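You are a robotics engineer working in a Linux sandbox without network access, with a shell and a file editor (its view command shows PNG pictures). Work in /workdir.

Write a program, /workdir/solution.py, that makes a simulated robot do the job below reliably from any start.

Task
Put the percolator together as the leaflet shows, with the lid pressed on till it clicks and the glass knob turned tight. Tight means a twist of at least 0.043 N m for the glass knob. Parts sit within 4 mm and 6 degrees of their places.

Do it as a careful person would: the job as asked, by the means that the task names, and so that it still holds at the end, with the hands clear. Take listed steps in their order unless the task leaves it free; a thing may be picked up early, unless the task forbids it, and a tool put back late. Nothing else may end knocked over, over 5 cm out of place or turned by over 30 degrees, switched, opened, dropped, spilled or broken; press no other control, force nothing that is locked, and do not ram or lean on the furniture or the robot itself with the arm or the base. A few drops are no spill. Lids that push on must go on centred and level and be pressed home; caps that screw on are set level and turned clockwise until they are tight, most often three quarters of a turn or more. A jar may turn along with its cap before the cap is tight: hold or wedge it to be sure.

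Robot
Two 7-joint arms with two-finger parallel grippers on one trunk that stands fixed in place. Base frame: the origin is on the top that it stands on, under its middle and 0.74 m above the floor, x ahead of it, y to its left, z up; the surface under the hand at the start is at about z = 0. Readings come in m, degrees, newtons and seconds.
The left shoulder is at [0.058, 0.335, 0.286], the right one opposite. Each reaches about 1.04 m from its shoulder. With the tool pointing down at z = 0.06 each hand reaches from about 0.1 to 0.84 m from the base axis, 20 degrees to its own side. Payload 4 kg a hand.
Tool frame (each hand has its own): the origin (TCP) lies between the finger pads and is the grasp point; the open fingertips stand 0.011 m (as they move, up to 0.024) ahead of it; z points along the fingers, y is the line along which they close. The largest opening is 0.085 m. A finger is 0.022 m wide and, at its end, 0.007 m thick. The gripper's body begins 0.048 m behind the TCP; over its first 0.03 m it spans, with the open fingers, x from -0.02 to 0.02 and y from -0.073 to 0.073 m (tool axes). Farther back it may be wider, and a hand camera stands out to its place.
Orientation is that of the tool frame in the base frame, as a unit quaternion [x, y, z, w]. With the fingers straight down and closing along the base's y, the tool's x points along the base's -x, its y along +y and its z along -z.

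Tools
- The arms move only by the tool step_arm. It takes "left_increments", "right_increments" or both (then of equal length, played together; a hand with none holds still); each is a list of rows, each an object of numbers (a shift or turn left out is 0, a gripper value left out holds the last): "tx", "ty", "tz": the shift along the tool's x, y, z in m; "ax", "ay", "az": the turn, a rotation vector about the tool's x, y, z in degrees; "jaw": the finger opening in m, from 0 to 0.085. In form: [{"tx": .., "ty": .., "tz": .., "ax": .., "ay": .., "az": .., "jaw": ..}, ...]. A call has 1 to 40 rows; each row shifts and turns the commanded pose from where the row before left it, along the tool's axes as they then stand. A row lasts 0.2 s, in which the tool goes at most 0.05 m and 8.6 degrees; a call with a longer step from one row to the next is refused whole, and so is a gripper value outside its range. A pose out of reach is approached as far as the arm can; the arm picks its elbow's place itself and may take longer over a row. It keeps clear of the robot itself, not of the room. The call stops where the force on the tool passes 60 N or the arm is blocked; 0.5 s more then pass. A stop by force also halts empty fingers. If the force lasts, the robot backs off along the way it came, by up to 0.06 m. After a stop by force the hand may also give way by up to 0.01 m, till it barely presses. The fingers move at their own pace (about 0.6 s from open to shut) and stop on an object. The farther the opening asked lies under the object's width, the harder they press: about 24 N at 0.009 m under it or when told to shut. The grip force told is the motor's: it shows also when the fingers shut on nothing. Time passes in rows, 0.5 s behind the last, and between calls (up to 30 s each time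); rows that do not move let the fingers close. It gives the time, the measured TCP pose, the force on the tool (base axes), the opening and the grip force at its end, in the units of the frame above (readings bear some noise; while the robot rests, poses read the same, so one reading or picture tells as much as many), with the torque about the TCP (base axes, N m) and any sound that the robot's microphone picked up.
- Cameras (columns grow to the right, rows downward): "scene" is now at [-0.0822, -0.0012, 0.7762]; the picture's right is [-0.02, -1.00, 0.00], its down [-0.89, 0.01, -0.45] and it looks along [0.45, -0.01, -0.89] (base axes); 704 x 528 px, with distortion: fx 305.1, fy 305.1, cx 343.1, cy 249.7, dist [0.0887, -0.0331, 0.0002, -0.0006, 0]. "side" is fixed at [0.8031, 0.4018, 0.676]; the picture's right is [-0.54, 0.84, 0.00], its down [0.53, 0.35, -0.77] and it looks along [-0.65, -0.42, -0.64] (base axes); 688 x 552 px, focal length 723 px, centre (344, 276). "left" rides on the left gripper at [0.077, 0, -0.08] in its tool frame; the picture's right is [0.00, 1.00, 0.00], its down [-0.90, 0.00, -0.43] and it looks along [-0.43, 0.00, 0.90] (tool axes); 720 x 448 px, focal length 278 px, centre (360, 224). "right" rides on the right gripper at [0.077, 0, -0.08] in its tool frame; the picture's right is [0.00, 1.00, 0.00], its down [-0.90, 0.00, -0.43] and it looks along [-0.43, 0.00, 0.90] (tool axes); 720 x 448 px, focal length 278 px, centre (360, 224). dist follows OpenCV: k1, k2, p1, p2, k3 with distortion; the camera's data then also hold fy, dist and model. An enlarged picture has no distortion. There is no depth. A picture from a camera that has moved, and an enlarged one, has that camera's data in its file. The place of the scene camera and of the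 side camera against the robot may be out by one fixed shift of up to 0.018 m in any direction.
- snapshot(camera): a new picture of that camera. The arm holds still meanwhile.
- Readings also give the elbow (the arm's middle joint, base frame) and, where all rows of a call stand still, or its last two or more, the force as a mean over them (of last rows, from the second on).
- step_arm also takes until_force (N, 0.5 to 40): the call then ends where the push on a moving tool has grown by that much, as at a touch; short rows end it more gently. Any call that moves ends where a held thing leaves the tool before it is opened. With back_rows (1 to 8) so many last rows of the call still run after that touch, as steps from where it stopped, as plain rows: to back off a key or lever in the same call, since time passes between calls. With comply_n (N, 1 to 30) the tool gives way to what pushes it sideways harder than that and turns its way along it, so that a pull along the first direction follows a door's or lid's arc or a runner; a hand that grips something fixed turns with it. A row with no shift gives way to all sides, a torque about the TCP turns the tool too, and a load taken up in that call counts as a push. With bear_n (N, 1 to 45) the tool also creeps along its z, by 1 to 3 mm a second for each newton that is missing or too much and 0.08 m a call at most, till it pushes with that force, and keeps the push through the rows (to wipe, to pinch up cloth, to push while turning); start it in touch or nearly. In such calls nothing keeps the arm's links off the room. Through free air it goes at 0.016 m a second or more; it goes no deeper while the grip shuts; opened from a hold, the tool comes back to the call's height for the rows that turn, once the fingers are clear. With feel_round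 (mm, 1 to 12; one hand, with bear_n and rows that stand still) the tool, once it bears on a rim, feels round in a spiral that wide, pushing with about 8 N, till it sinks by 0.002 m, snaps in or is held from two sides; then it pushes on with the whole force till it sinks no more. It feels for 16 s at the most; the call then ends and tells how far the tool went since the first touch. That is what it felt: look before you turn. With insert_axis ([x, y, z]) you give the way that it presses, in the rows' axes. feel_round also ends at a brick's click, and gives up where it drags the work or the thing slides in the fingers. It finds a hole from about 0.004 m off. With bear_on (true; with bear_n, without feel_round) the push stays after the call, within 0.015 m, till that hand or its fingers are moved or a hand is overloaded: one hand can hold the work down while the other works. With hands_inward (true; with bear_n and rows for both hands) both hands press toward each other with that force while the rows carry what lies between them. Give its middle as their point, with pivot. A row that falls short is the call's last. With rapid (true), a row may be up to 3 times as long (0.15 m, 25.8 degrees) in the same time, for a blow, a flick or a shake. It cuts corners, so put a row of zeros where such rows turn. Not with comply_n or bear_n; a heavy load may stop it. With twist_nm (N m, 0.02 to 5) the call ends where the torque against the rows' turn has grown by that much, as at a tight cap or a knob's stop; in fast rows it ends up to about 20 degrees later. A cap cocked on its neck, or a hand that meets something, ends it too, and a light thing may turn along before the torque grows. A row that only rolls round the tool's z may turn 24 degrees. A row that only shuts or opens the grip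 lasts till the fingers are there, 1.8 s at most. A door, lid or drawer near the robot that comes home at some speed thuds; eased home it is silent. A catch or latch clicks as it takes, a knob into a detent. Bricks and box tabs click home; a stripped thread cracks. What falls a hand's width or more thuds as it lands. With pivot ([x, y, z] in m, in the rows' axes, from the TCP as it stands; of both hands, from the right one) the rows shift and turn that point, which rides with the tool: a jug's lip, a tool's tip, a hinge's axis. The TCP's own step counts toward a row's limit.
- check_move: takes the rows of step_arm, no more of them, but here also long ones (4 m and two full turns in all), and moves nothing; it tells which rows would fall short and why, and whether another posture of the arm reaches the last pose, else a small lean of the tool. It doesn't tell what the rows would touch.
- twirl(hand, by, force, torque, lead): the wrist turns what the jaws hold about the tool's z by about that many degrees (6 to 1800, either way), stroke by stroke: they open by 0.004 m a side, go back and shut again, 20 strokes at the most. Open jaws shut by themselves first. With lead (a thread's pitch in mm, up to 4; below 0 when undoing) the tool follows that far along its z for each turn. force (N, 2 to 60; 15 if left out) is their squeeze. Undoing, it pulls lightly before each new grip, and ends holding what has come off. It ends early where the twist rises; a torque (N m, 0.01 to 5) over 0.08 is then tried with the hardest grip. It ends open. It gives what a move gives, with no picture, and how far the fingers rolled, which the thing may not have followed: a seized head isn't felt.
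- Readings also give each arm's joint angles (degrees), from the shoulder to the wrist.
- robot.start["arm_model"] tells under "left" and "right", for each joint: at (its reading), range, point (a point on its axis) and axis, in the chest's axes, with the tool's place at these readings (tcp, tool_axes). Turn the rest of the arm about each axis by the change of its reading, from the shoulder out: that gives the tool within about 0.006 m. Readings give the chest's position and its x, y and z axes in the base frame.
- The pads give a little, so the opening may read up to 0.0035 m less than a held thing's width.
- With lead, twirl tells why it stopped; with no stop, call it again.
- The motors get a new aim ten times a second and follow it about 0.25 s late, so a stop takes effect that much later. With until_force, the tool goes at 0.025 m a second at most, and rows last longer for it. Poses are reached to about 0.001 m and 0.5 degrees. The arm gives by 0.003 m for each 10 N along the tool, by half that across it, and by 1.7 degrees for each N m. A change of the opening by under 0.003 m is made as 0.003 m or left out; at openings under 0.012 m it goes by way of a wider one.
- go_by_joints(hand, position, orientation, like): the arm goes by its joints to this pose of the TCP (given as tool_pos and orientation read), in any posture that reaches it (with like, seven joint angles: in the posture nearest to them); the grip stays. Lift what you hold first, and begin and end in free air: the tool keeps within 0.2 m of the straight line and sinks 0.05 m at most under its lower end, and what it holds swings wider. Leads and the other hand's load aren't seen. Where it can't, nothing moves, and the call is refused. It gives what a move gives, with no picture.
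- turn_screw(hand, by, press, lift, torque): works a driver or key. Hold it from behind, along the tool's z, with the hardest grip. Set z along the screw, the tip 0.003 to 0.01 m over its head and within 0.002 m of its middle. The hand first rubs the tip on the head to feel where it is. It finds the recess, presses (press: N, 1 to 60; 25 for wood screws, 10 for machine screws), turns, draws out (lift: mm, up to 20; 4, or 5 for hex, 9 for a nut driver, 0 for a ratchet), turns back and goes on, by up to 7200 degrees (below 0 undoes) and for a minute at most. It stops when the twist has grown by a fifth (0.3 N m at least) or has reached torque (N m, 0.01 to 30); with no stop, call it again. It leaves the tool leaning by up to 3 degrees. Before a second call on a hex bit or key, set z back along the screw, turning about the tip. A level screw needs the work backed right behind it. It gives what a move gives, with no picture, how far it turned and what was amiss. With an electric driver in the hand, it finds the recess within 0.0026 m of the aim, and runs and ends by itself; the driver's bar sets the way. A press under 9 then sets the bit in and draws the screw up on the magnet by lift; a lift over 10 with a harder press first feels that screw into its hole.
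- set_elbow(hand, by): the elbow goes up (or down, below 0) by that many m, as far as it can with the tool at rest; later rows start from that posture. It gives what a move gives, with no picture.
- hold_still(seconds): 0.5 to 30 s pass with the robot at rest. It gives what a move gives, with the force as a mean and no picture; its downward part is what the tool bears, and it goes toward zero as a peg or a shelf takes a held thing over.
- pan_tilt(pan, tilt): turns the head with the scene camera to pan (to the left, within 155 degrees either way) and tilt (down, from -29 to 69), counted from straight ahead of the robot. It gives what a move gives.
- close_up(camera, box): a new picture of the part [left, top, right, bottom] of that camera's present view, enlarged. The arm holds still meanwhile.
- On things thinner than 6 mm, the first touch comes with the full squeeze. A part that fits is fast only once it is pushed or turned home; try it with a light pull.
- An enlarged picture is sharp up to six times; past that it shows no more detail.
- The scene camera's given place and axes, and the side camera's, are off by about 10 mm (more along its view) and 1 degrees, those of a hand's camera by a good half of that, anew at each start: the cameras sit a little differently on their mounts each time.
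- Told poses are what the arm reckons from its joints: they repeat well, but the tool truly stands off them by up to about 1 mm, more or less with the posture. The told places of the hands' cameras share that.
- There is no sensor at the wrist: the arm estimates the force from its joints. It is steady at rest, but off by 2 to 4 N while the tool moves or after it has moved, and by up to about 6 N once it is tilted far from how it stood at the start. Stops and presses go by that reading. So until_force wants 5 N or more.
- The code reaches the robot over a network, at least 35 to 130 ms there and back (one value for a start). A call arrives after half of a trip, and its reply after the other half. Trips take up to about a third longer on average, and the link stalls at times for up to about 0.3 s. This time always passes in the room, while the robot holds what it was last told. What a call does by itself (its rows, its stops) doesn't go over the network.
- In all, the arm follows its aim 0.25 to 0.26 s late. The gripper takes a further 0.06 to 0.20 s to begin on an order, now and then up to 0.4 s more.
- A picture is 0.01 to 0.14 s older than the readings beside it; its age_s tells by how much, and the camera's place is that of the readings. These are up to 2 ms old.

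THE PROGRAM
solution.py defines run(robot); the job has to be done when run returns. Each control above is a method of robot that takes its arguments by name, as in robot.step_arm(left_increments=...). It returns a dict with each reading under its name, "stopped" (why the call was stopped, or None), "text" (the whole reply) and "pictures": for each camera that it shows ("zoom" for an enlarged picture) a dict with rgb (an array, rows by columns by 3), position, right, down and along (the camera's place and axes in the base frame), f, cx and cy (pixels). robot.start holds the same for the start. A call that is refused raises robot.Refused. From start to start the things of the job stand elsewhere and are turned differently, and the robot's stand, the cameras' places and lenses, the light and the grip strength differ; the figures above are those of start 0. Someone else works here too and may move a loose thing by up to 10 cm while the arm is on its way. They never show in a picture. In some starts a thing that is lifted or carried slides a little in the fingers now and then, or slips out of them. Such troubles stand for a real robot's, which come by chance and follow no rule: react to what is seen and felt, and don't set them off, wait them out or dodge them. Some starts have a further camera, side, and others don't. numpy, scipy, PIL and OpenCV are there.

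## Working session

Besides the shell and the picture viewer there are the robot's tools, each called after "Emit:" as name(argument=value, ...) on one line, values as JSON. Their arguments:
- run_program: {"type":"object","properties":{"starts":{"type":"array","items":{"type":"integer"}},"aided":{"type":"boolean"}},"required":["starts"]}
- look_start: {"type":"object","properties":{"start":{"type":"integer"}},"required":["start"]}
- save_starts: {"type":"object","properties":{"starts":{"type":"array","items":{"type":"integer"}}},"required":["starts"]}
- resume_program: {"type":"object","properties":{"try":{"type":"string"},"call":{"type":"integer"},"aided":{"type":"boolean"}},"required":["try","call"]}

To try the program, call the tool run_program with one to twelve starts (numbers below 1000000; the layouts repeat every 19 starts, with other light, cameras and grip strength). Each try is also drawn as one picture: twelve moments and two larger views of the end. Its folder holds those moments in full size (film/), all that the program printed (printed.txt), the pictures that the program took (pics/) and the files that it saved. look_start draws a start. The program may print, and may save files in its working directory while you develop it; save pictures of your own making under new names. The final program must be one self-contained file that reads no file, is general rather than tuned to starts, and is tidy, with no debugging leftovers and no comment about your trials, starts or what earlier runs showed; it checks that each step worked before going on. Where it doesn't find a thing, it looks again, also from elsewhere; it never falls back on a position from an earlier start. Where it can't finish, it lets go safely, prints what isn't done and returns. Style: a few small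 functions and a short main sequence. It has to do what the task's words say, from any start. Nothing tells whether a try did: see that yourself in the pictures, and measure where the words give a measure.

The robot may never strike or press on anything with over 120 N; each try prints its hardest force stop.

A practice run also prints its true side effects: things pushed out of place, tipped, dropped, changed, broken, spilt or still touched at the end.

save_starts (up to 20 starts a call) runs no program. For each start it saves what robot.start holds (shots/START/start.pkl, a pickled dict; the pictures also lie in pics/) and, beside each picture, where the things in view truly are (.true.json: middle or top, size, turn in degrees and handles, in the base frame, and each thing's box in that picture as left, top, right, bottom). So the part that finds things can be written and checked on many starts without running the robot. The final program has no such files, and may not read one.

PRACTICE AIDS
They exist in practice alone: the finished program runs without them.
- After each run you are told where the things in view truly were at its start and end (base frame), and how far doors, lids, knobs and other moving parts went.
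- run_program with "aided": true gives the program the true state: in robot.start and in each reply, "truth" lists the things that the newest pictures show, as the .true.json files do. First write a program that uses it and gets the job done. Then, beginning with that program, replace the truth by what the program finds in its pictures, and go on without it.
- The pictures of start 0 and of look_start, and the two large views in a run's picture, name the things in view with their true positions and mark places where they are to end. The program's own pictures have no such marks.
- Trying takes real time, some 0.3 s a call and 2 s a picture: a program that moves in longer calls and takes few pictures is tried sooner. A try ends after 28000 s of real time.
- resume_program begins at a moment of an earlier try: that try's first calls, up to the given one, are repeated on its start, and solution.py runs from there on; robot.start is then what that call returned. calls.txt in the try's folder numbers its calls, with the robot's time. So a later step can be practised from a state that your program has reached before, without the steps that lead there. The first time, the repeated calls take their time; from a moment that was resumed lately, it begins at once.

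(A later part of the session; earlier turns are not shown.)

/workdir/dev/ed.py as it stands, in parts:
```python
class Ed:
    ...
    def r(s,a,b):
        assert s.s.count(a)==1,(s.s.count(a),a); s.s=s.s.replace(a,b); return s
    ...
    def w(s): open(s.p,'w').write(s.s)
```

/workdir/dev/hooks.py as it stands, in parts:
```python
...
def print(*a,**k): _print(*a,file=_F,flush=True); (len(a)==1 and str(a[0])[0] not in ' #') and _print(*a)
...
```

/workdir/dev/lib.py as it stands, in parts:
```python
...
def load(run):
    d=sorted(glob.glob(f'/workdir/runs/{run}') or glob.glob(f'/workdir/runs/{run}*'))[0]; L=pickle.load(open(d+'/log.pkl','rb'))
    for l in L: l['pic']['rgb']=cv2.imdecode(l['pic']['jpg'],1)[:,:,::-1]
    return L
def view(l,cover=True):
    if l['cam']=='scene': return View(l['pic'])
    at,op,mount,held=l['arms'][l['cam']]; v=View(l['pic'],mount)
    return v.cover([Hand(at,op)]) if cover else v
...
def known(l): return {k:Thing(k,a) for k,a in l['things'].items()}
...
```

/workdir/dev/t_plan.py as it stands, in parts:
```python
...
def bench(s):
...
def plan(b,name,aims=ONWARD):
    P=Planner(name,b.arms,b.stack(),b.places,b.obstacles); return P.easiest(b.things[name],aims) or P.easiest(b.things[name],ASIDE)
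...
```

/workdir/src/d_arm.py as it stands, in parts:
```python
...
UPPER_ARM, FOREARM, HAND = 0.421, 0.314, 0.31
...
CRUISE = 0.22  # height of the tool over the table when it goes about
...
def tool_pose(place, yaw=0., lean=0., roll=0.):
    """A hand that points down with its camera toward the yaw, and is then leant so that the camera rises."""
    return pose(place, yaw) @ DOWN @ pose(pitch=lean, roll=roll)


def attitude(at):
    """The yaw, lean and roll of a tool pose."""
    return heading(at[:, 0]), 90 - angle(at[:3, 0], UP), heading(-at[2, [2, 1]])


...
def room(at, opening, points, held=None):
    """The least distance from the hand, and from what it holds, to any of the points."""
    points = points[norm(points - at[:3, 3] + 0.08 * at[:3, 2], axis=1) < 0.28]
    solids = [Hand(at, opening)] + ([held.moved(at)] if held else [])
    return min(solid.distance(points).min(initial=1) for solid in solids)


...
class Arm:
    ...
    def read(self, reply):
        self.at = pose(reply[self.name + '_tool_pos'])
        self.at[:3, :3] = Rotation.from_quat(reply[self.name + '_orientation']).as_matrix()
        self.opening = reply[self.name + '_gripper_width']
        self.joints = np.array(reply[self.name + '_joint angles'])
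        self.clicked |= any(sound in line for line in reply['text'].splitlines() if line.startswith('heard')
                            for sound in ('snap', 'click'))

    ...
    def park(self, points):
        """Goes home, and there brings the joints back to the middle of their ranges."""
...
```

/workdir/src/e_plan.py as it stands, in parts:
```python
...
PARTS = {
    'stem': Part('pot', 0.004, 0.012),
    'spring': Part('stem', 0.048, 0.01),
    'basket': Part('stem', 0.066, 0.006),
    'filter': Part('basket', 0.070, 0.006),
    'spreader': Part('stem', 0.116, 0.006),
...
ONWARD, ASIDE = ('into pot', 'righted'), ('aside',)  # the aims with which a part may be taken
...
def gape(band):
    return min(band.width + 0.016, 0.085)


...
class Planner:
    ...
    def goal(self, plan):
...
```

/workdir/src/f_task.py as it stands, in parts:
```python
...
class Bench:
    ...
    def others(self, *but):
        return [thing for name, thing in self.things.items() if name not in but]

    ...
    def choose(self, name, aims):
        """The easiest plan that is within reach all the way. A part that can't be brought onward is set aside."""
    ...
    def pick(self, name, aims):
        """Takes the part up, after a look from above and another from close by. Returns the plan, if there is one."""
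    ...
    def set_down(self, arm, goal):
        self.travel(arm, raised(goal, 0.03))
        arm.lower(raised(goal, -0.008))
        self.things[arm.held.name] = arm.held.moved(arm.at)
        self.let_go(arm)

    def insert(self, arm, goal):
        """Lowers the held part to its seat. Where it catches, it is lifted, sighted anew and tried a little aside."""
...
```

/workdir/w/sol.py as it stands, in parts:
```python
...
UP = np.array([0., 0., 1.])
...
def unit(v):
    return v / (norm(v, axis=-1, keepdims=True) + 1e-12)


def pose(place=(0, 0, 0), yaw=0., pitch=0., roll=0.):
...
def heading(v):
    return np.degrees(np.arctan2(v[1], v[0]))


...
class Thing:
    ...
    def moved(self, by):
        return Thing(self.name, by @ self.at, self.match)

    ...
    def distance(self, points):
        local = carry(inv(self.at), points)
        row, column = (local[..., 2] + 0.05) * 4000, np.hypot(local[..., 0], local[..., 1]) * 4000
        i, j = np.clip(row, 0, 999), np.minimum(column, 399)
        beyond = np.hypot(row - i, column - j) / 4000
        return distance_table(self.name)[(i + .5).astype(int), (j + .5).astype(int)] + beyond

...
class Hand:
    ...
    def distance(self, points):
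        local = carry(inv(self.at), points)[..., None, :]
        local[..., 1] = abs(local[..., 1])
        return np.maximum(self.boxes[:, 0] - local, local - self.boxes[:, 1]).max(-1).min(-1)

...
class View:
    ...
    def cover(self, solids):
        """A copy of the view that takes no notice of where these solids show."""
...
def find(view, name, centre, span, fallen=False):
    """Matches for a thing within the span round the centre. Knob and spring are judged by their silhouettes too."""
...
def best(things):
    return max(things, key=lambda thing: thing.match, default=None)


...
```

View /workdir/w/a.png

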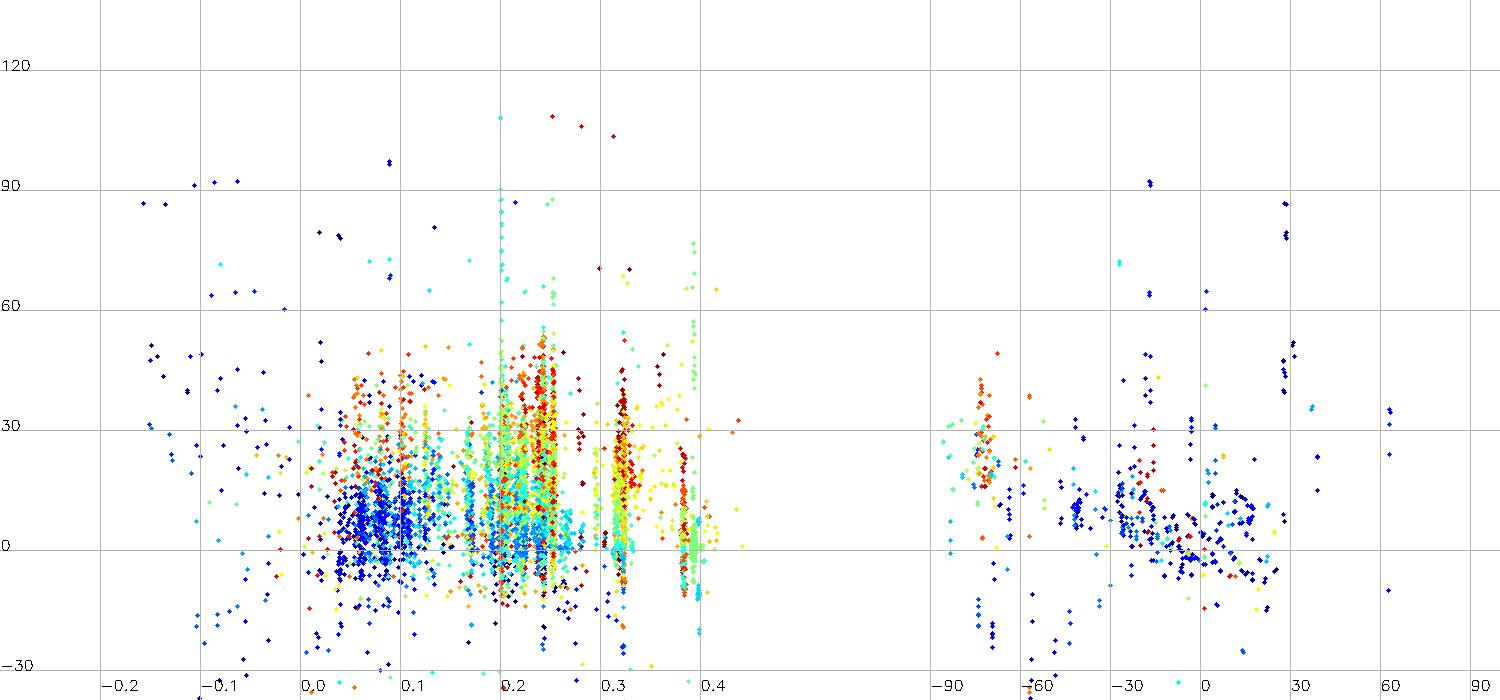

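```bash
cd /workdir; export OMP_NUM_THREADS=1 OPENBLAS_NUM_THREADS=1; rm -rf w/src_028; cp -r src w/src_028; cat > w/e1.py <<'E'
import sys; sys.path.insert(0,'dev')
from ed import Ed
Ed('src/d_arm.py').r('''    def above(self, at, height=CRUISE):''','''    def elbow_room(self, at, points):
        """How near the forearm's axis may come to the points. The lower the wrist, the farther the elbow may swing."""
        wrist = self.wrist(at)
        ahead = (wrist @ wrist + UPPER_ARM ** 2 - FOREARM ** 2) / (2 * norm(wrist))
        upmost = unit(UP - unit(wrist) * unit(wrist)[2]) * np.sqrt(UPPER_ARM ** 2 - ahead ** 2) + unit(wrist) * ahead
        swings = np.radians(np.linspace(-30, 90 if wrist[2] < 0 else 50, 9))[:, None]
        elbows = Rotation.from_rotvec(-self.side * swings * unit(wrist)).apply(upmost)
        return KDTree(np.vstack(np.linspace(elbows, wrist, 9))).query(points[points[:, 2] > 0.1] - self.shoulder)[0].min()

    def above(self, at, height=CRUISE):''').w()
Ed('src/e_plan.py').r('''    least = min(room(other, gape(band), points) for other in (*column, *others))
''','''    least = min(arm.elbow_room(at, points) - 0.04, *(room(other, gape(band), points) for other in (*column, *others)))
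''').w()
Ed('src/f_task.py').r('''        """Takes up a part that crowds this one."""
        points = self.things[name].points()
        gaps = [(other.distance(points).min(), other.name) for other in self.others(name) if other.name in PARTS]
        for gap, other in sorted(gaps):
            if gap < 0.07 and (plan := self.pick(other, ASIDE)):
                return plan
''','''        """Takes up a part that crowds this one. Failing that, a finger may brush the leaflet, which slides easily."""
        part, leaflet = self.things[name], self.things['leaflet']
        gaps = [(other.distance(part.points()).min(), other.name) for other in self.others(name) if other.name in PARTS]
        for gap, other in sorted(gaps):
            if gap < 0.07 and (plan := self.pick(other, ASIDE)):
                return plan
        self.things['leaflet'] = leaflet.moved(pose(0.012 * unit((leaflet.foot - part.middle) * [1, 1, 0])))
        if self.choose(name, ONWARD) and (plan := self.pick(name, ONWARD)):
            return plan
''').r('''            self.set_down(plan.arm, plan.goal)
        raise''','''            self.set_down(plan.arm, plan.goal)
            self.park()
        raise''').w()
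E
python3 w/e1.py; awk 'length>120' src/*.py; cd dev; cat > t_x.py <<'E'
from t_plan import *
b=bench(6); L=load('028_start101'); lf=known(L[94])['leaflet'].points()
print(b.arms[0].elbow_room(tool_pose((.21,.006,.024),-150,60),lf), b.arms[0].elbow_room(tool_pose((.71,.16,.03),-49,-2),lf), b.arms[1].elbow_room(tool_pose((.21,-.006,.024),150,60),lf*[1,-1,1]))
L=load('028_start63'); b.done=L[85]['done']
for i in (87,115,144,192,221,308):
    b.things=known(L[i]); S=pickle.load(open('/workdir/runs/028_start63/states.pkl','rb'))
    l=L[{87:85,115:114,144:143,192:191,221:220,308:307}[i]]; v=view(l); b.things=known(l); part=best(find(v.cover(b.others()),'knob',np.array([.706,.161,.018]),0.015,True)); b.things['knob']=part
    for k in (0,1):
        p=plan(b,'knob'); print(i,round(heading(part.axis)),p and (p.arm.name,p.aim,np.round(attitude(p.grasp)),p.goal[:3,3].round(2),np.round(attitude(p.goal))),end=' || ')
        lf=b.things['leaflet']; b.things['leaflet']=lf.moved(pose(0.012 * unit((lf.foot - part.middle) * [1, 1, 0])))
    print()
E
(python3 t_plan.py "range(19)" > ../w/plan_new2.txt 2>&1 &); python3 t_x.py; sleep 60; diff <(sed 's/ [0-9]*s$//' ../w/plan_new.txt) <(sed 's/ [0-9]*s$//' ../w/plan_new2.txt)
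```

```text
        return KDTree(np.vstack(np.linspace(elbows, wrist, 9))).query(points[points[:, 2] > 0.1] - self.shoulder)[0].min()
0.0033734919116537292 0.12332680805541762 0.0033734919116537145
87 -48 None || 87 -48 ('left', 'righted', array([-48.,   8.,   0.]), array([ 0.4 , -0.19,  0.03]), array([-60.,  40.,  -0.])) || 
115 -49 None || 115 -49 ('left', 'righted', array([-49.,   8.,   0.]), array([ 0.4 , -0.19,  0.03]), array([-60.,  40.,  -0.])) || 
144 -49 None || 144 -49 ('left', 'righted', array([-49.,   8.,   0.]), array([ 0.4 , -0.19,  0.03]), array([-60.,  40.,   0.])) || 
192 -49 None || 192 -49 ('left', 'righted', array([-49.,   8.,   0.]), array([ 0.4 , -0.19,  0.03]), array([-60.,  40.,  -0.])) || 
221 -49 None || 221 -49 ('left', 'righted', array([-49.,   8.,   0.]), array([ 0.4 , -0.19,  0.03]), array([-60.,  40.,  -0.])) || 
308 -50 ('left', 'righted', array([-50.,  -2.,   0.]), array([ 0.4 , -0.19,  0.03]), array([-90.,  30.,  -0.])) || 308 -50 ('left', 'righted', array([-50.,   8.,   0.]), array([ 0.4 , -0.19,  0.03]), array([-60.,  40.,  -0.])) || 
1,19c1,10
<  0 |ste l 0,-0 d0 |spr l 15,-0 d28 |bas r 75,-0 d0 |fil r 120,10 d24 |spr l -75,10 d-0 |lid r 0,-10 d0 |kno l 30,-20 d0
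<  1 |ste l -15,-0 d-0 |spr l 15,-0 d28 |bas r 75,-0 d0 |fil r -45,-10 d28 |spr l -75,10 d0 |lid r 0,-8 d0 |kno l 30,-20 d0
<  2 |ste l 15,-0 d0 |spr l -15,-0 d28 |bas l -15,-20 d4 |fil l 15,-10 d28 |spr l -45,-0 d0 |lid r 15,-0 d0 |kno l -75,-0 d0
<  3 |ste l -15,-0 d0 |spr r 60,-0 d28 |bas r 75,-0 d0 |fil l -0,-20 d26 |spr r 45,-0 d0 |lid r -15,-0 d0 |kno r -15,-30 d0
<  4 |ste l 0,-0 d0 |spr l 45,-0 d28 |bas l -30,-0 d0 |fil l -30,-0 d28 |spr l -75,-0 d0 |lid r 0,-0 d-0 |kno r -0,-20 d0
<  5 |ste l -15,-0 d0 |spr l -15,-0 d28 |bas r 75,-0 d0 |fil l -0,-20 d26 |spr r 30,-0 d0 |lid r 0,-8 d0 |kno r 30,-0 d0
<  6 |ste l -60,-0 d0 |spr l -45,-0 d28 |bas r 45,-0 d0 |fil l -75,-0 d28 |spr r 15,10 d0 |lid r 15,30 d0 |kno r 80,62 ->t90 [30. 30.] [ 0.56 -0.19  0.02] |kno r 30,50 d-0
<  7 |ste l 0,-0 d-0 |spr l 15,-0 d28 |bas l -15,-0 d0 |fil l -15,-20 d26 |spr r 15,-0 d0 |lid l -75,-2 d0 |kno l -120,10 d-0
<  8 |ste l -15,-0 d-0 |spr l -30,-0 d28 |bas l -45,-0 d0 |fil l -0,-10 d28 |spr l -75,-0 d0 |lid r 0,-7 d0 |kno r -0,-10 d-0
<  9 |ste l -15,-0 d0 |spr l -15,-0 d28 |bas r 75,-0 d0 |fil r 105,10 d24 |spr r 30,-0 d0 |lid l -75,-2 d0 |kno l 30,-20 d0
< 10 |ste l 0,-0 d0 |spr r 90,-30 ->t0 [-30.  60.] [ 0.55 -0.3  -0.  ] |spr r 1,0 d28 |bas l -15,-0 d0 |fil l -0,-20 d26 |spr r 45,-0 d0 |lid r -0,-18 d-0 |kno r 135,60 ->t90 [-30. -30.] [ 0.26 -0.21  0.02] |kno l 150,-30 ->t0 [60. 60.] [0.3  0.25 0.  ] |kno l -24,-10 d-0
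< 11 |ste l -30,-0 d0 |spr l -30,-0 d28 |bas r 60,-0 d0 |fil r 75,-0 d28 |spr r -60,-0 d0 |lid r -15,-6 d0 |kno r -15,-20 d0
< 12 |ste l -15,-0 d0 |spr l -0,-10 d34 |bas r 75,-0 d0 |fil r 90,10 d24 |spr r 30,-0 d0 |lid r 0,-9 d-0 |kno r -15,-20 d0
< 13 |ste l -45,-0 d-0 |spr r 45,-0 d28 |bas r 75,-0 d0 |fil r -30,-10 d28 |spr l -75,-0 d0 |lid r 0,-7 d-0 |kno r -15,-30 d0
< 14 |ste r 60,-0 d0 |spr l -45,-0 d28 |bas l -30,-0 d0 |fil r 75,-0 d28 |spr r 15,-10 d0 |lid r -15,-0 d0 |kno r -15,-10 d0
< 15 |ste l 0,-0 d-0 |spr l -15,-0 d28 |bas r 75,-0 d0 |fil l -0,-20 d26 |spr l -75,10 d0 |lid r -15,-8 d0 |kno r -15,-20 d0
< 16 |ste l -15,-0 d-0 |spr l -30,-0 d28 |bas l -45,-0 d0 |fil r 75,-0 d28 |spr l -75,-0 d0 |lid r 15,-0 d0 |kno r -0,-20 d0
< 17 |ste l 0,-0 d0 |spr l 105,-10 d34 |bas l -30,-0 d0 |fil l 15,-20 d26 |spr l -75,-0 d0 |lid r 0,-8 d0 |kno r -0,-20 d-0
< 18 |ste l 15,-0 d-0 |spr l 0,-0 d28 |bas l -15,-20 d4 |fil l 15,-20 d26 |spr r 45,-0 d0 |lid r 15,-0 d0 |kno l -75,10 d-0
---
>  0 |ste l 0,-0 d0 |spr l -15,-10 d34 |bas l -30,-0 d0 |fil l -0,-30 d32 |spr r 30,-20 d0 |lid r 0,-10 d0 |kno l 30,-20 d0
>  1 |ste l -15,-10 d-0 |spr l -0,-10 d34 |bas l -30,-10 d0 |fil l -15,-30 d32 |spr r 45,-20 d-0 |lid r 0,-8 d0 |kno l 30,-20 d0
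>  2 |ste l 15,-0 d0 |spr l -15,-0 d28 |bas l -15,-20 d4 |fil l 15,-10 d28 |spr l -45,-0 d0 |lid l -60,-0 d0 |kno l -45,-10 d-0
>  3 |ste l -15,-0 d0 |spr r -165,10 d34 |bas l -15,-20 d4 |fil l -0,-20 d26 |spr r 120,10 d0 |lid r -90,10 d0 |kno r -15,-30 d0
>  4 |ste l -0,-10 d-0 |spr l 45,-10 d34 |bas l -30,-10 d0 |fil r 60,-0 d28 |spr r 30,-10 d-0 |lid r 0,-0 d-0 |kno r -0,-20 d0
>  5 |ste l -15,-0 d0 |spr l -15,-0 d28 |bas l -15,-10 d0 |fil l -0,-20 d26 |spr r 30,-0 d0 |lid r 0,-8 d0 |kno r 30,-0 d0
>  6 |ste l -60,-0 d0 |spr l -45,-0 d28 |bas r 45,-0 d0 |fil r 150,20 d28 |spr r 15,10 d0 |lid r 15,30 d0 |kno r 80,62 ->t90 [30. 30.] [ 0.56 -0.19  0.02] |kno r 30,50 d-0
>  7 |ste l 0,-0 d-0 |spr l 15,-0 d28 |bas l -15,-0 d0 |fil l -15,-20 d26 |spr r 15,-0 d0 |lid r 46,-14 d0 |kno r -0,-20 d0
>  8 |ste l -15,-10 d0 |spr r 60,-0 d28 |bas l -45,-10 d0 |fil l -0,-10 d28 |spr r 30,-10 d-0 |lid r 0,-7 d0 |kno r -0,-10 d-0
>  9 |ste l -15,-0 d0 |spr l -15,-0 d28 |bas l -45,-10 d0 |fil l -15,-20 d26 |spr r 30,-0 d0 |lid r 31,-25 d0 |kno l 15,-20 d0
```

```bash
cd /workdir; export OMP_NUM_THREADS=1 OPENBLAS_NUM_THREADS=1; pkill -f t_plan.py; cat > w/e1.py <<'E'
import sys; sys.path.insert(0,'dev')
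from ed import Ed
Ed('src/d_arm.py').r('''        """How near the forearm's axis may come to the points. The lower the wrist, the farther the elbow may swing."""
        wrist = self.wrist(at)
''','''        """How near the forearm's axis may come to the tops of tall things, however the elbow swings."""
        wrist, tops = self.wrist(at), points[abs(points[:, 2] - 0.2) < 0.08] - self.shoulder
''').r('''.query(points[points[:, 2] > 0.1] - self.shoulder)[0].min()''','''.query(tops)[0].min()''').w()
E
python3 w/e1.py; awk 'length>120' src/*.py; cd dev; python3 t_plan.py "range(10)" > ../w/p1.txt 2>&1 & cd /workdir/dev; sleep 2; python3 t_plan.py "range(10,19)" > ../w/p2.txt; wait; cat ../w/p1.txt ../w/p2.txt > ../w/plan_new2.txt; diff <(sed 's/ [0-9]*s$//' ../w/plan_new.txt) <(sed 's/ [0-9]*s$//' ../w/plan_new2.txt);  timeout 420 python3 t_mc.py "range(30)" fallen stem | cut -c1-200
```

```text
11c11
< 10 |ste l 0,-0 d0 |spr r 90,-30 ->t0 [-30.  60.] [ 0.55 -0.3  -0.  ] |spr r 1,0 d28 |bas l -15,-0 d0 |fil l -0,-20 d26 |spr r 45,-0 d0 |lid r -0,-18 d-0 |kno r 135,60 ->t90 [-30. -30.] [ 0.26 -0.21  0.02] |kno l 150,-30 ->t0 [60. 60.] [0.3  0.25 0.  ] |kno l -24,-10 d-0
---
> 10 |ste l 0,-0 d0 |spr r 90,-30 ->t0 [-30.  60.] [ 0.55 -0.3  -0.  ] |spr r 1,0 d28 |bas l -15,-0 d0 |fil l -0,-20 d26 |spr r 45,-0 d0 |lid r -0,-18 d-0 |kno r 135,60 ->t90 [-30. -30.] [ 0.26 -0.21  0.02] |kno l 150,-30 ->t0 [-150.   60.] [ 0.25 -0.2   0.  ] |kno l -65,0 d0
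0 L0 stem [0.32 0.26] t99 h15 |l 15,-29 ste b0->t0 [0.5  0.35] |l 3,0 d-0 5s
1 L1 stem [0.44 0.25] t99 h-166 |r 14,59 ste b2->t0 [ 0.55 -0.3 ] |r -2,-0 d0 5s
2 L2 stem [0.42 0.48] t99 h-67 |l 113,59 ste b2->t0 [0.4  0.35] |l 5,-0 d-0 3s
3 L3 stem [0.39 0.29] t99 h-72 |l -72,-29 ste b1->t0 [ 0.25 -0.25] |l -71,0 d0 5s
4 L4 stem [0.45 0.29] t99 h-9 |l -9,-39 ste b1->t0 [0.5 0.3] |l -7,0 d0 3s
5 L5 stem [0.4  0.19] t99 h-174 |l 6,-21 ste b1->t99 [ 0.24 -0.06] |r 120,-29 ste b1->t0 [ 0.2 -0. ] |l -73,-0 d0 20s
6 L6 stem [0.15 0.05] t99 h133 |r 133,-9 ste b2->t99 [ 0.49 -0.24] |r 30,-29 ste b1->t0 [ 0.55 -0.2 ] |r 14,-0 d0 24s
7 L7 stem [0.38 0.37] t99 h-46 |l -46,-29 ste b0->t0 [0.2  0.05] |l -67,-0 d0 3s
8 L8 stem [0.36 0.32] t99 h115 |l 115,-39 ste b0->t0 [0.4 0.3] |l -7,-0 d0 4s
9 L9 stem [0.42 0.22] t99 h-143 |l 37,59 ste b2->t0 [0.2  0.05] |l -56,-0 d0 8s
10 L10 stem [0.45 0.33] t99 h-62 |l -62,-39 ste b2->t0 [ 0.4  -0.25] |r 13,0 d0 3s
11 L11 stem [0.46 0.24] t99 h-143 |l 37,69 ste b2->t0 [ 0.2 -0. ] |r 62,-0 d0 7s
12 L12 stem [0.37 0.37] t99 h68 |l 68,-39 ste b0->t0 [0.2  0.05] |l -67,0 d-0 5s
13 L13 stem [0.38 0.06] t99 h-68 |l -68,21 ste b1->t99 [0.35 0.37] |l 90,59 ste b2->t0 [0.35 0.3 ] |l -8,-0 d0 21s
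14 L14 stem [0.22 0.01] t99 h23 |l -157,59 d0 1s
15 L15 stem [0.4  0.35] t99 h53 |l 53,-39 ste b0->t0 [ 0.5 -0.3] |r 3,0 d0 3s
16 L16 stem [0.42 0.17] t99 h16 |l 16,-39 ste b0->t0 [0.5 0.2] |l -24,0 d0 4s
17 L17 stem [0.38 0.31] t99 h-159 |l 21,-11 ste b1->t99 [0.16 0.04] |r 60,-39 ste b2->t0 [ 0.2 -0. ] |l -73,-0 d-0 39s
18 L18 stem [0.3  0.47] t99 h101 |l 101,-39 ste b0->t0 [0.5  0.35] |l 4,0 d-0 3s
19 L0 stem [0.28 0.35] t99 h99 |l 99,-39 ste b0->t0 [0.5  0.35] |l 3,-0 d-0 2s
20 L1 stem [0.34 0.31] t99 h44 |l 44,-39 ste b0->t0 [0.45 0.35] |l 6,0 d-0 3s
21 L2 stem [0.44 0.33] t99 h-104 |l -104,-39 ste b1->t0 [0.4  0.35] |l -5,0 d0 4s
22 L3 stem [0.39 0.19] t99 h19 |l 19,-39 ste b0->t0 [0.45 0.25] |l -18,-0 d0 3s
23 L4 stem [0.44 0.37] t99 h-53 |l -53,-39 ste b1->t0 [0.5 0.3] |l 3,-0 d-0 3s
24 L5 stem [0.4  0.24] t99 h-93 |l -93,-9 ste b2->t99 [0.16 0.06] |r 120,69 ste b2->t0 [ 0.2 -0. ] |l -67,0 d0 69s
25 L6 stem [0.24 0.11] t99 h78 |r 78,1 ste b2->t99 [ 0.49 -0.24] |r 30,-29 ste b1->t0 [ 0.55 -0.2 ] |r 8,-0 d0 26s
26 L7 stem [0.41 0.37] t99 h123 |l 123,-39 ste b0->t0 [0.2  0.05] |l -69,-0 d0 4s
27 L8 stem [0.37 0.32] t99 h-76 |l -76,-39 ste b1->t0 [0.4 0.3] |l -4,-0 d-0 7s
28 L9 stem [0.43 0.19] t99 h-84 |l -84,-39 ste b2->t0 [ 0.45 -0.3 ] |r 5,-0 d0 6s
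29 L10 stem [0.46 0.37] t99 h-173 |l 7,9 ste b0->t99 [ 0.44 -0.31] |r 120,-29 ste b0->t0 [ 0.4  -0.25] |r 11,-0 d0 15s
```

```bash
cd /workdir; cat > w/e1.py <<'E'
import sys; sys.path.insert(0,'dev')
from ed import Ed
Ed('src/d_arm.py').r('''        """Plays the rows, and tells whether they ran to their end."""''','''        """Plays the rows, and tells whether the way was free."""''').r('''            self.read(reply)
            if self.held and (self.opening < width - 0.004 or 'left the tool' in (reply['stopped'] or '')):''','''            self.read(reply)
            slipped = 'left the tool' in (reply['stopped'] or '')
            if self.held and (slipped or self.opening < width - 0.004):''').r('''            if reply['stopped']:
                return False''','''            if reply['stopped']:
                return slipped''').w()
E
python3 w/e1.py; dev/build.sh
```

```text
1520 solution.py
```

Emit:
run_program(starts=[107,108,109,110,111,112,120,139], aided=true)

```text
start 107: the program ran to its end; ended at 565 s after 386 calls; force stops 0; side effects: none; picture: runs/029_start107/film.png
truly, at the start (base frame, m): percolator pot middle [0.339, -0.017, 0.065], turned -107.0 degrees; pump stem middle [0.367, 0.277, 0.079], turned -97.0 degrees; basket spring middle [0.305, 0.314, 0.017], turned 2.0 degrees; coffee basket middle [0.264, 0.181, 0.033], turned -100.0 degrees; filter disc middle [0.225, 0.295, 0.016], turned -88.0 degrees; spreader plate middle [0.308, -0.206, 0.015], turned -100.0 degrees; percolator lid middle [0.391, -0.35, 0.021], turned -28.0 degrees; glass knob middle [0.253, -0.4, 0.024], turned 98.0 degrees; percolator leaflet middle [0.545, -0.009, 0.133], turned -93.0 degrees; percolator lid board middle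 [0.266, -0.281, 0.004], turned -93.0 degrees; percolator parts board middle [0.282, 0.235, 0.01], turned -88.0 degrees
truly, at the end (base frame, m): percolator pot middle [0.338, -0.01, 0.065], turned -124.0 degrees; pump stem middle [0.348, 0.004, 0.075], turned -167.0 degrees; basket spring middle [0.348, 0.005, 0.057], turned -110.0 degrees; coffee basket middle [0.347, 0.004, 0.091], turned -130.0 degrees; filter disc middle [0.348, 0.004, 0.078], turned -136.0 degrees; spreader plate middle [0.348, 0.004, 0.123], turned -82.0 degrees; percolator lid middle [0.347, 0.004, 0.135], turned 22.0 degrees; glass knob middle [0.347, 0.004, 0.157], turned 154.0 degrees; lid middle [0.1, 0.71, 0.27], turned 90.0 degrees; percolator lid board middle [0.266, -0.281, 0.004], turned -93.0 degrees; water bottle middle [0.1, 0.71, 0.167], turned 90.0 degrees; percolator parts board middle [0.282, 0.235, 0.01], turned -88.0 degrees
The percolator is together.

start 108: the program ran to its end; ended at 814 s after 474 calls; force stops 0; side effects: none; picture: runs/029_start108/film.png
truly, at the start (base frame, m): percolator pot middle [0.31, -0.036, 0.065], turned 17.0 degrees; pump stem middle [0.322, 0.132, 0.079], turned 146.0 degrees; basket spring middle [0.265, 0.235, 0.017], turned 16.0 degrees; coffee basket middle [0.201, 0.134, 0.033], turned 45.0 degrees; filter disc middle [0.203, 0.293, 0.016], turned -89.0 degrees; spreader plate middle [0.229, -0.228, 0.015], turned -23.0 degrees; percolator lid middle [0.376, -0.377, 0.02], turned -20.0 degrees; glass knob middle [0.19, -0.384, 0.024], turned 38.0 degrees; percolator leaflet middle [0.558, 0.023, 0.133], turned -89.0 degrees; percolator parts board middle [0.259, 0.231, 0.01], turned -89.0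 degrees; percolator lid board middle [0.26, -0.275, 0.004], turned -90.0 degrees
truly, at the end (base frame, m): percolator pot middle [0.312, -0.027, 0.065], turned 15.0 degrees; pump stem middle [0.296, -0.033, 0.075], turned 119.0 degrees; basket spring middle [0.296, -0.034, 0.057], turned -59.0 degrees; coffee basket middle [0.297, -0.033, 0.091], turned -7.0 degrees; filter disc middle [0.296, -0.033, 0.078], turned -30.0 degrees; spreader plate middle [0.296, -0.033, 0.123], turned 50.0 degrees; percolator lid middle [0.298, -0.029, 0.139], turned 16.0 degrees; glass knob middle [0.19, -0.384, 0.024], turned 38.0 degrees; percolator lid board middle [0.26, -0.275, 0.004], turned -90.0 degrees; water bottle middle [0.1, 0.71, 0.167], turned 90.0 degrees; percolator parts board middle [0.259, 0.231, 0.01], turned -89.0 degrees
the lid left the fingers
the lid left the fingers
the lid does not click
the lid does not click
the lid does not click
the lid does not click
the lid does not click
the lid does not click
the lid does not click
the lid does not click
the lid does not click
the lid does not click
the lid does not click
the lid does not click
Not done: press the lid home, put in the knob, turn the knob tight

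start 109: the program ran to its end; ended at 585 s after 368 calls; force stops 0; side effects: none; picture: runs/029_start109/film.png
truly, at the start (base frame, m): percolator pot middle [0.338, -0.093, 0.065], turned -16.0 degrees; pump stem middle [0.294, 0.044, 0.071], turned -90.0 degrees; basket spring middle [0.356, 0.278, 0.017], turned 26.0 degrees; coffee basket middle [0.397, 0.189, 0.033], turned 2.0 degrees; filter disc middle [0.281, 0.21, 0.016], turned -68.0 degrees; spreader plate middle [0.293, -0.259, 0.015], turned 3.0 degrees; percolator lid middle [0.404, -0.407, 0.022], turned 108.0 degrees; glass knob middle [0.279, -0.379, 0.024], turned 1.0 degrees; percolator leaflet middle [0.596, -0.13, 0.133], turned -87.0 degrees; percolator lid board middle [0.314, -0.34, 0.004], turned -89.0 degrees; percolator parts board middle [0.327, 0.207, 0.01], turned -92.0 degrees
truly, at the end (base frame, m): percolator pot middle [0.337, -0.097, 0.065], turned -32.0 degrees; pump stem middle [0.322, -0.088, 0.075], turned -135.0 degrees; basket spring middle [0.322, -0.087, 0.057], turned 25.0 degrees; coffee basket middle [0.322, -0.088, 0.091], turned -15.0 degrees; filter disc middle [0.322, -0.089, 0.078], turned -158.0 degrees; spreader plate middle [0.322, -0.088, 0.123], turned -34.0 degrees; percolator lid middle [0.323, -0.087, 0.135], turned 99.0 degrees; glass knob middle [0.323, -0.087, 0.157], turned 28.0 degrees; percolator lid board middle [0.314, -0.34, 0.004], turned -89.0 degrees; percolator parts board middle [0.327, 0.207, 0.01], turned -92.0 degrees
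The percolator is together.

start 110: the program ran to its end; ended at 601 s after 400 calls; force stops 0; side effects: none; picture: runs/029_start110/film.png
truly, at the start (base frame, m): percolator pot middle [0.302, -0.023, 0.065], turned -109.0 degrees; pump stem middle [0.32, 0.324, 0.079], turned -110.0 degrees; basket spring middle [0.342, 0.253, 0.017], turned 88.0 degrees; coffee basket middle [0.237, 0.201, 0.033], turned -89.0 degrees; filter disc middle [0.236, 0.323, 0.016], turned -89.0 degrees; spreader plate middle [0.202, -0.215, 0.015], turned -90.0 degrees; percolator lid middle [0.348, -0.395, 0.02], turned 106.0 degrees; glass knob middle [0.218, -0.371, 0.024], turned 9.0 degrees; percolator leaflet middle [0.538, 0.068, 0.133], turned -87.0 degrees; percolator parts board middle [0.291, 0.262, 0.01], turned -89.0 degrees; percolator lid board middle [0.26, -0.275, 0.004], turned -90.0 degrees
truly, at the end (base frame, m): percolator pot middle [0.301, -0.017, 0.065], turned -127.0 degrees; pump stem middle [0.312, -0.004, 0.075], turned 172.0 degrees; basket spring middle [0.312, -0.005, 0.057], turned -39.0 degrees; coffee basket middle [0.312, -0.004, 0.091], turned -120.0 degrees; filter disc middle [0.312, -0.003, 0.078], turned 162.0 degrees; spreader plate middle [0.312, -0.004, 0.123], turned -117.0 degrees; percolator lid middle [0.311, -0.003, 0.135], turned 168.0 degrees; glass knob middle [0.311, -0.003, 0.157], turned 66.0 degrees; percolator lid board middle [0.26, -0.275, 0.004], turned -90.0 degrees; percolator parts board middle [0.291, 0.262, 0.01], turned -89.0 degrees
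the spring has moved
the basket left the fingers
The percolator is together.

start 111: the program ran to its end; ended at 559 s after 367 calls; force stops 0; side effects: none; picture: runs/029_start111/film.png
truly, at the start (base frame, m): percolator pot middle [0.271, -0.078, 0.065], turned -25.0 degrees; pump stem middle [0.351, 0.237, 0.079], turned 70.0 degrees; basket spring middle [0.407, 0.095, 0.017], turned 36.0 degrees; coffee basket middle [0.267, 0.135, 0.033], turned -85.0 degrees; filter disc middle [0.255, 0.257, 0.016], turned -85.0 degrees; spreader plate middle [0.252, -0.265, 0.015], turned -90.0 degrees; percolator lid middle [0.42, -0.268, 0.022], turned 17.0 degrees; glass knob middle [0.248, -0.351, 0.024], turned 180.0 degrees; percolator parts board middle [0.316, 0.2, 0.01], turned -85.0 degrees; percolator leaflet middle [0.61, -0.122, 0.133], turned -90.0 degrees; percolator lid board middle [0.31, -0.325, 0.004], turned -90.0 degrees
truly, at the end (base frame, m): percolator pot middle [0.269, -0.079, 0.065], turned -41.0 degrees; pump stem middle [0.255, -0.068, 0.075], turned 21.0 degrees; basket spring middle [0.256, -0.068, 0.057], turned 29.0 degrees; coffee basket middle [0.255, -0.068, 0.091], turned -84.0 degrees; filter disc middle [0.254, -0.068, 0.078], turned -169.0 degrees; spreader plate middle [0.255, -0.069, 0.123], turned -94.0 degrees; percolator lid middle [0.256, -0.067, 0.136], turned 51.0 degrees; glass knob middle [0.256, -0.067, 0.158], turned -138.0 degrees; percolator lid board middle [0.31, -0.325, 0.004], turned -90.0 degrees; percolator parts board middle [0.316, 0.2, 0.01], turned -85.0 degrees
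The percolator is together.

start 112: the program ran to its end; ended at 589 s after 369 calls; force stops 0; side effects: none; picture: runs/029_start112/film.png
truly, at the start (base frame, m): percolator pot middle [0.379, 0.046, 0.065], turned -173.0 degrees; pump stem middle [0.348, 0.356, 0.079], turned -77.0 degrees; basket spring middle [0.379, 0.151, 0.009], turned -57.0 degrees; coffee basket middle [0.297, 0.22, 0.033], turned -70.0 degrees; filter disc middle [0.255, 0.363, 0.016], turned -88.0 degrees; spreader plate middle [0.261, -0.164, 0.015], turned 86.0 degrees; percolator lid middle [0.443, -0.289, 0.021], turned -88.0 degrees; glass knob middle [0.239, -0.319, 0.024], turned 41.0 degrees; percolator lid board middle [0.308, -0.226, 0.004], turned -87.0 degrees; percolator parts board middle [0.312, 0.303, 0.01], turned -88.0 degrees; percolator leaflet middle [0.616, 0.046, 0.133], turned -88.0 degrees
truly, at the end (base frame, m): percolator pot middle [0.381, 0.054, 0.065], turned 172.0 degrees; pump stem middle [0.398, 0.05, 0.075], turned -134.0 degrees; basket spring middle [0.398, 0.051, 0.057], turned -166.0 degrees; coffee basket middle [0.398, 0.05, 0.091], turned -61.0 degrees; filter disc middle [0.399, 0.05, 0.078], turned -105.0 degrees; spreader plate middle [0.399, 0.05, 0.123], turned 107.0 degrees; percolator lid middle [0.398, 0.051, 0.135], turned -46.0 degrees; glass knob middle [0.398, 0.051, 0.157], turned 53.0 degrees; percolator parts board middle [0.312, 0.303, 0.01], turned -88.0 degrees; percolator lid board middle [0.308, -0.226, 0.004], turned -87.0 degrees
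The percolator is together.

start 120: the program ran to its end; ended at 701 s after 426 calls; force stops 0; side effects: none; picture: runs/029_start120/film.png
truly, at the start (base frame, m): percolator pot middle [0.526, 0.01, 0.065], turned -121.0 degrees; pump stem middle [0.211, 0.066, 0.079], turned -38.0 degrees; basket spring middle [0.361, 0.059, 0.017], turned -42.0 degrees; coffee basket middle [0.309, -0.053, 0.033], turned -13.0 degrees; filter disc middle [0.193, -0.095, 0.016], turned 0.0 degrees; spreader plate middle [0.715, -0.098, 0.015], turned 0.0 degrees; percolator lid middle [0.853, -0.068, 0.022], turned 41.0 degrees; glass knob middle [0.706, 0.161, 0.018], turned 33.0 degrees; percolator leaflet middle [0.504, 0.269, 0.133], turned 1.0 degrees; percolator parts board middle [0.255, -0.04, 0.01], turned 0.0 degrees
truly, at the end (base frame, m): percolator pot middle [0.527, 0.017, 0.065], turned -139.0 degrees; pump stem middle [0.539, 0.028, 0.075], turned -20.0 degrees; basket spring middle [0.54, 0.027, 0.057], turned 10.0 degrees; coffee basket middle [0.539, 0.028, 0.091], turned -27.0 degrees; filter disc middle [0.539, 0.028, 0.078], turned -14.0 degrees; spreader plate middle [0.54, 0.028, 0.123], turned -14.0 degrees; percolator lid middle [0.539, 0.028, 0.136], turned 36.0 degrees; glass knob middle [0.539, 0.028, 0.158], turned 74.0 degrees; percolator leaflet middle [0.499, 0.269, 0.133], turned 0.0 degrees
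The percolator is together.

start 139: the program ran to its end; ended at 1546 s after 986 calls; force stops 0; side effects: none; picture: runs/029_start139/film.png
truly, at the start (base frame, m): percolator pot middle [0.526, 0.01, 0.065], turned -121.0 degrees; pump stem middle [0.211, 0.066, 0.079], turned -38.0 degrees; basket spring middle [0.361, 0.059, 0.017], turned -42.0 degrees; coffee basket middle [0.309, -0.053, 0.033], turned -13.0 degrees; filter disc middle [0.193, -0.095, 0.016], turned 0.0 degrees; spreader plate middle [0.715, -0.098, 0.015], turned 0.0 degrees; percolator lid middle [0.853, -0.068, 0.022], turned 41.0 degrees; glass knob middle [0.706, 0.161, 0.018], turned 33.0 degrees; percolator leaflet middle [0.504, 0.269, 0.133], turned 1.0 degrees; percolator parts board middle [0.255, -0.04, 0.01], turned 0.0 degrees
truly, at the end (base frame, m): percolator pot middle [0.526, 0.011, 0.065], turned -122.0 degrees; pump stem middle [0.536, 0.027, 0.075], turned -17.0 degrees; basket spring middle [0.536, 0.026, 0.057], turned -125.0 degrees; coffee basket middle [0.537, 0.027, 0.091], turned -8.0 degrees; filter disc middle [0.537, 0.028, 0.078], turned -50.0 degrees; spreader plate middle [0.537, 0.027, 0.123], turned 2.0 degrees; percolator lid middle [0.535, 0.025, 0.136], turned 55.0 degrees; glass knob middle [0.534, 0.025, 0.164], turned 80.0 degrees; percolator leaflet middle [0.499, 0.269, 0.133], turned 0.0 degrees
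the knob does not go in
the knob left the fingers
the knob is not seen in its place
the knob is nowhere to be seen
the knob is nowhere to be seen
the knob is nowhere to be seen
the knob is nowhere to be seen
the knob is nowhere to be seen
the knob is nowhere to be seen
the knob is nowhere to be seen
the knob is nowhere to be seen
the knob is nowhere to be seen
Not done: put in the knob, turn the knob tight
```

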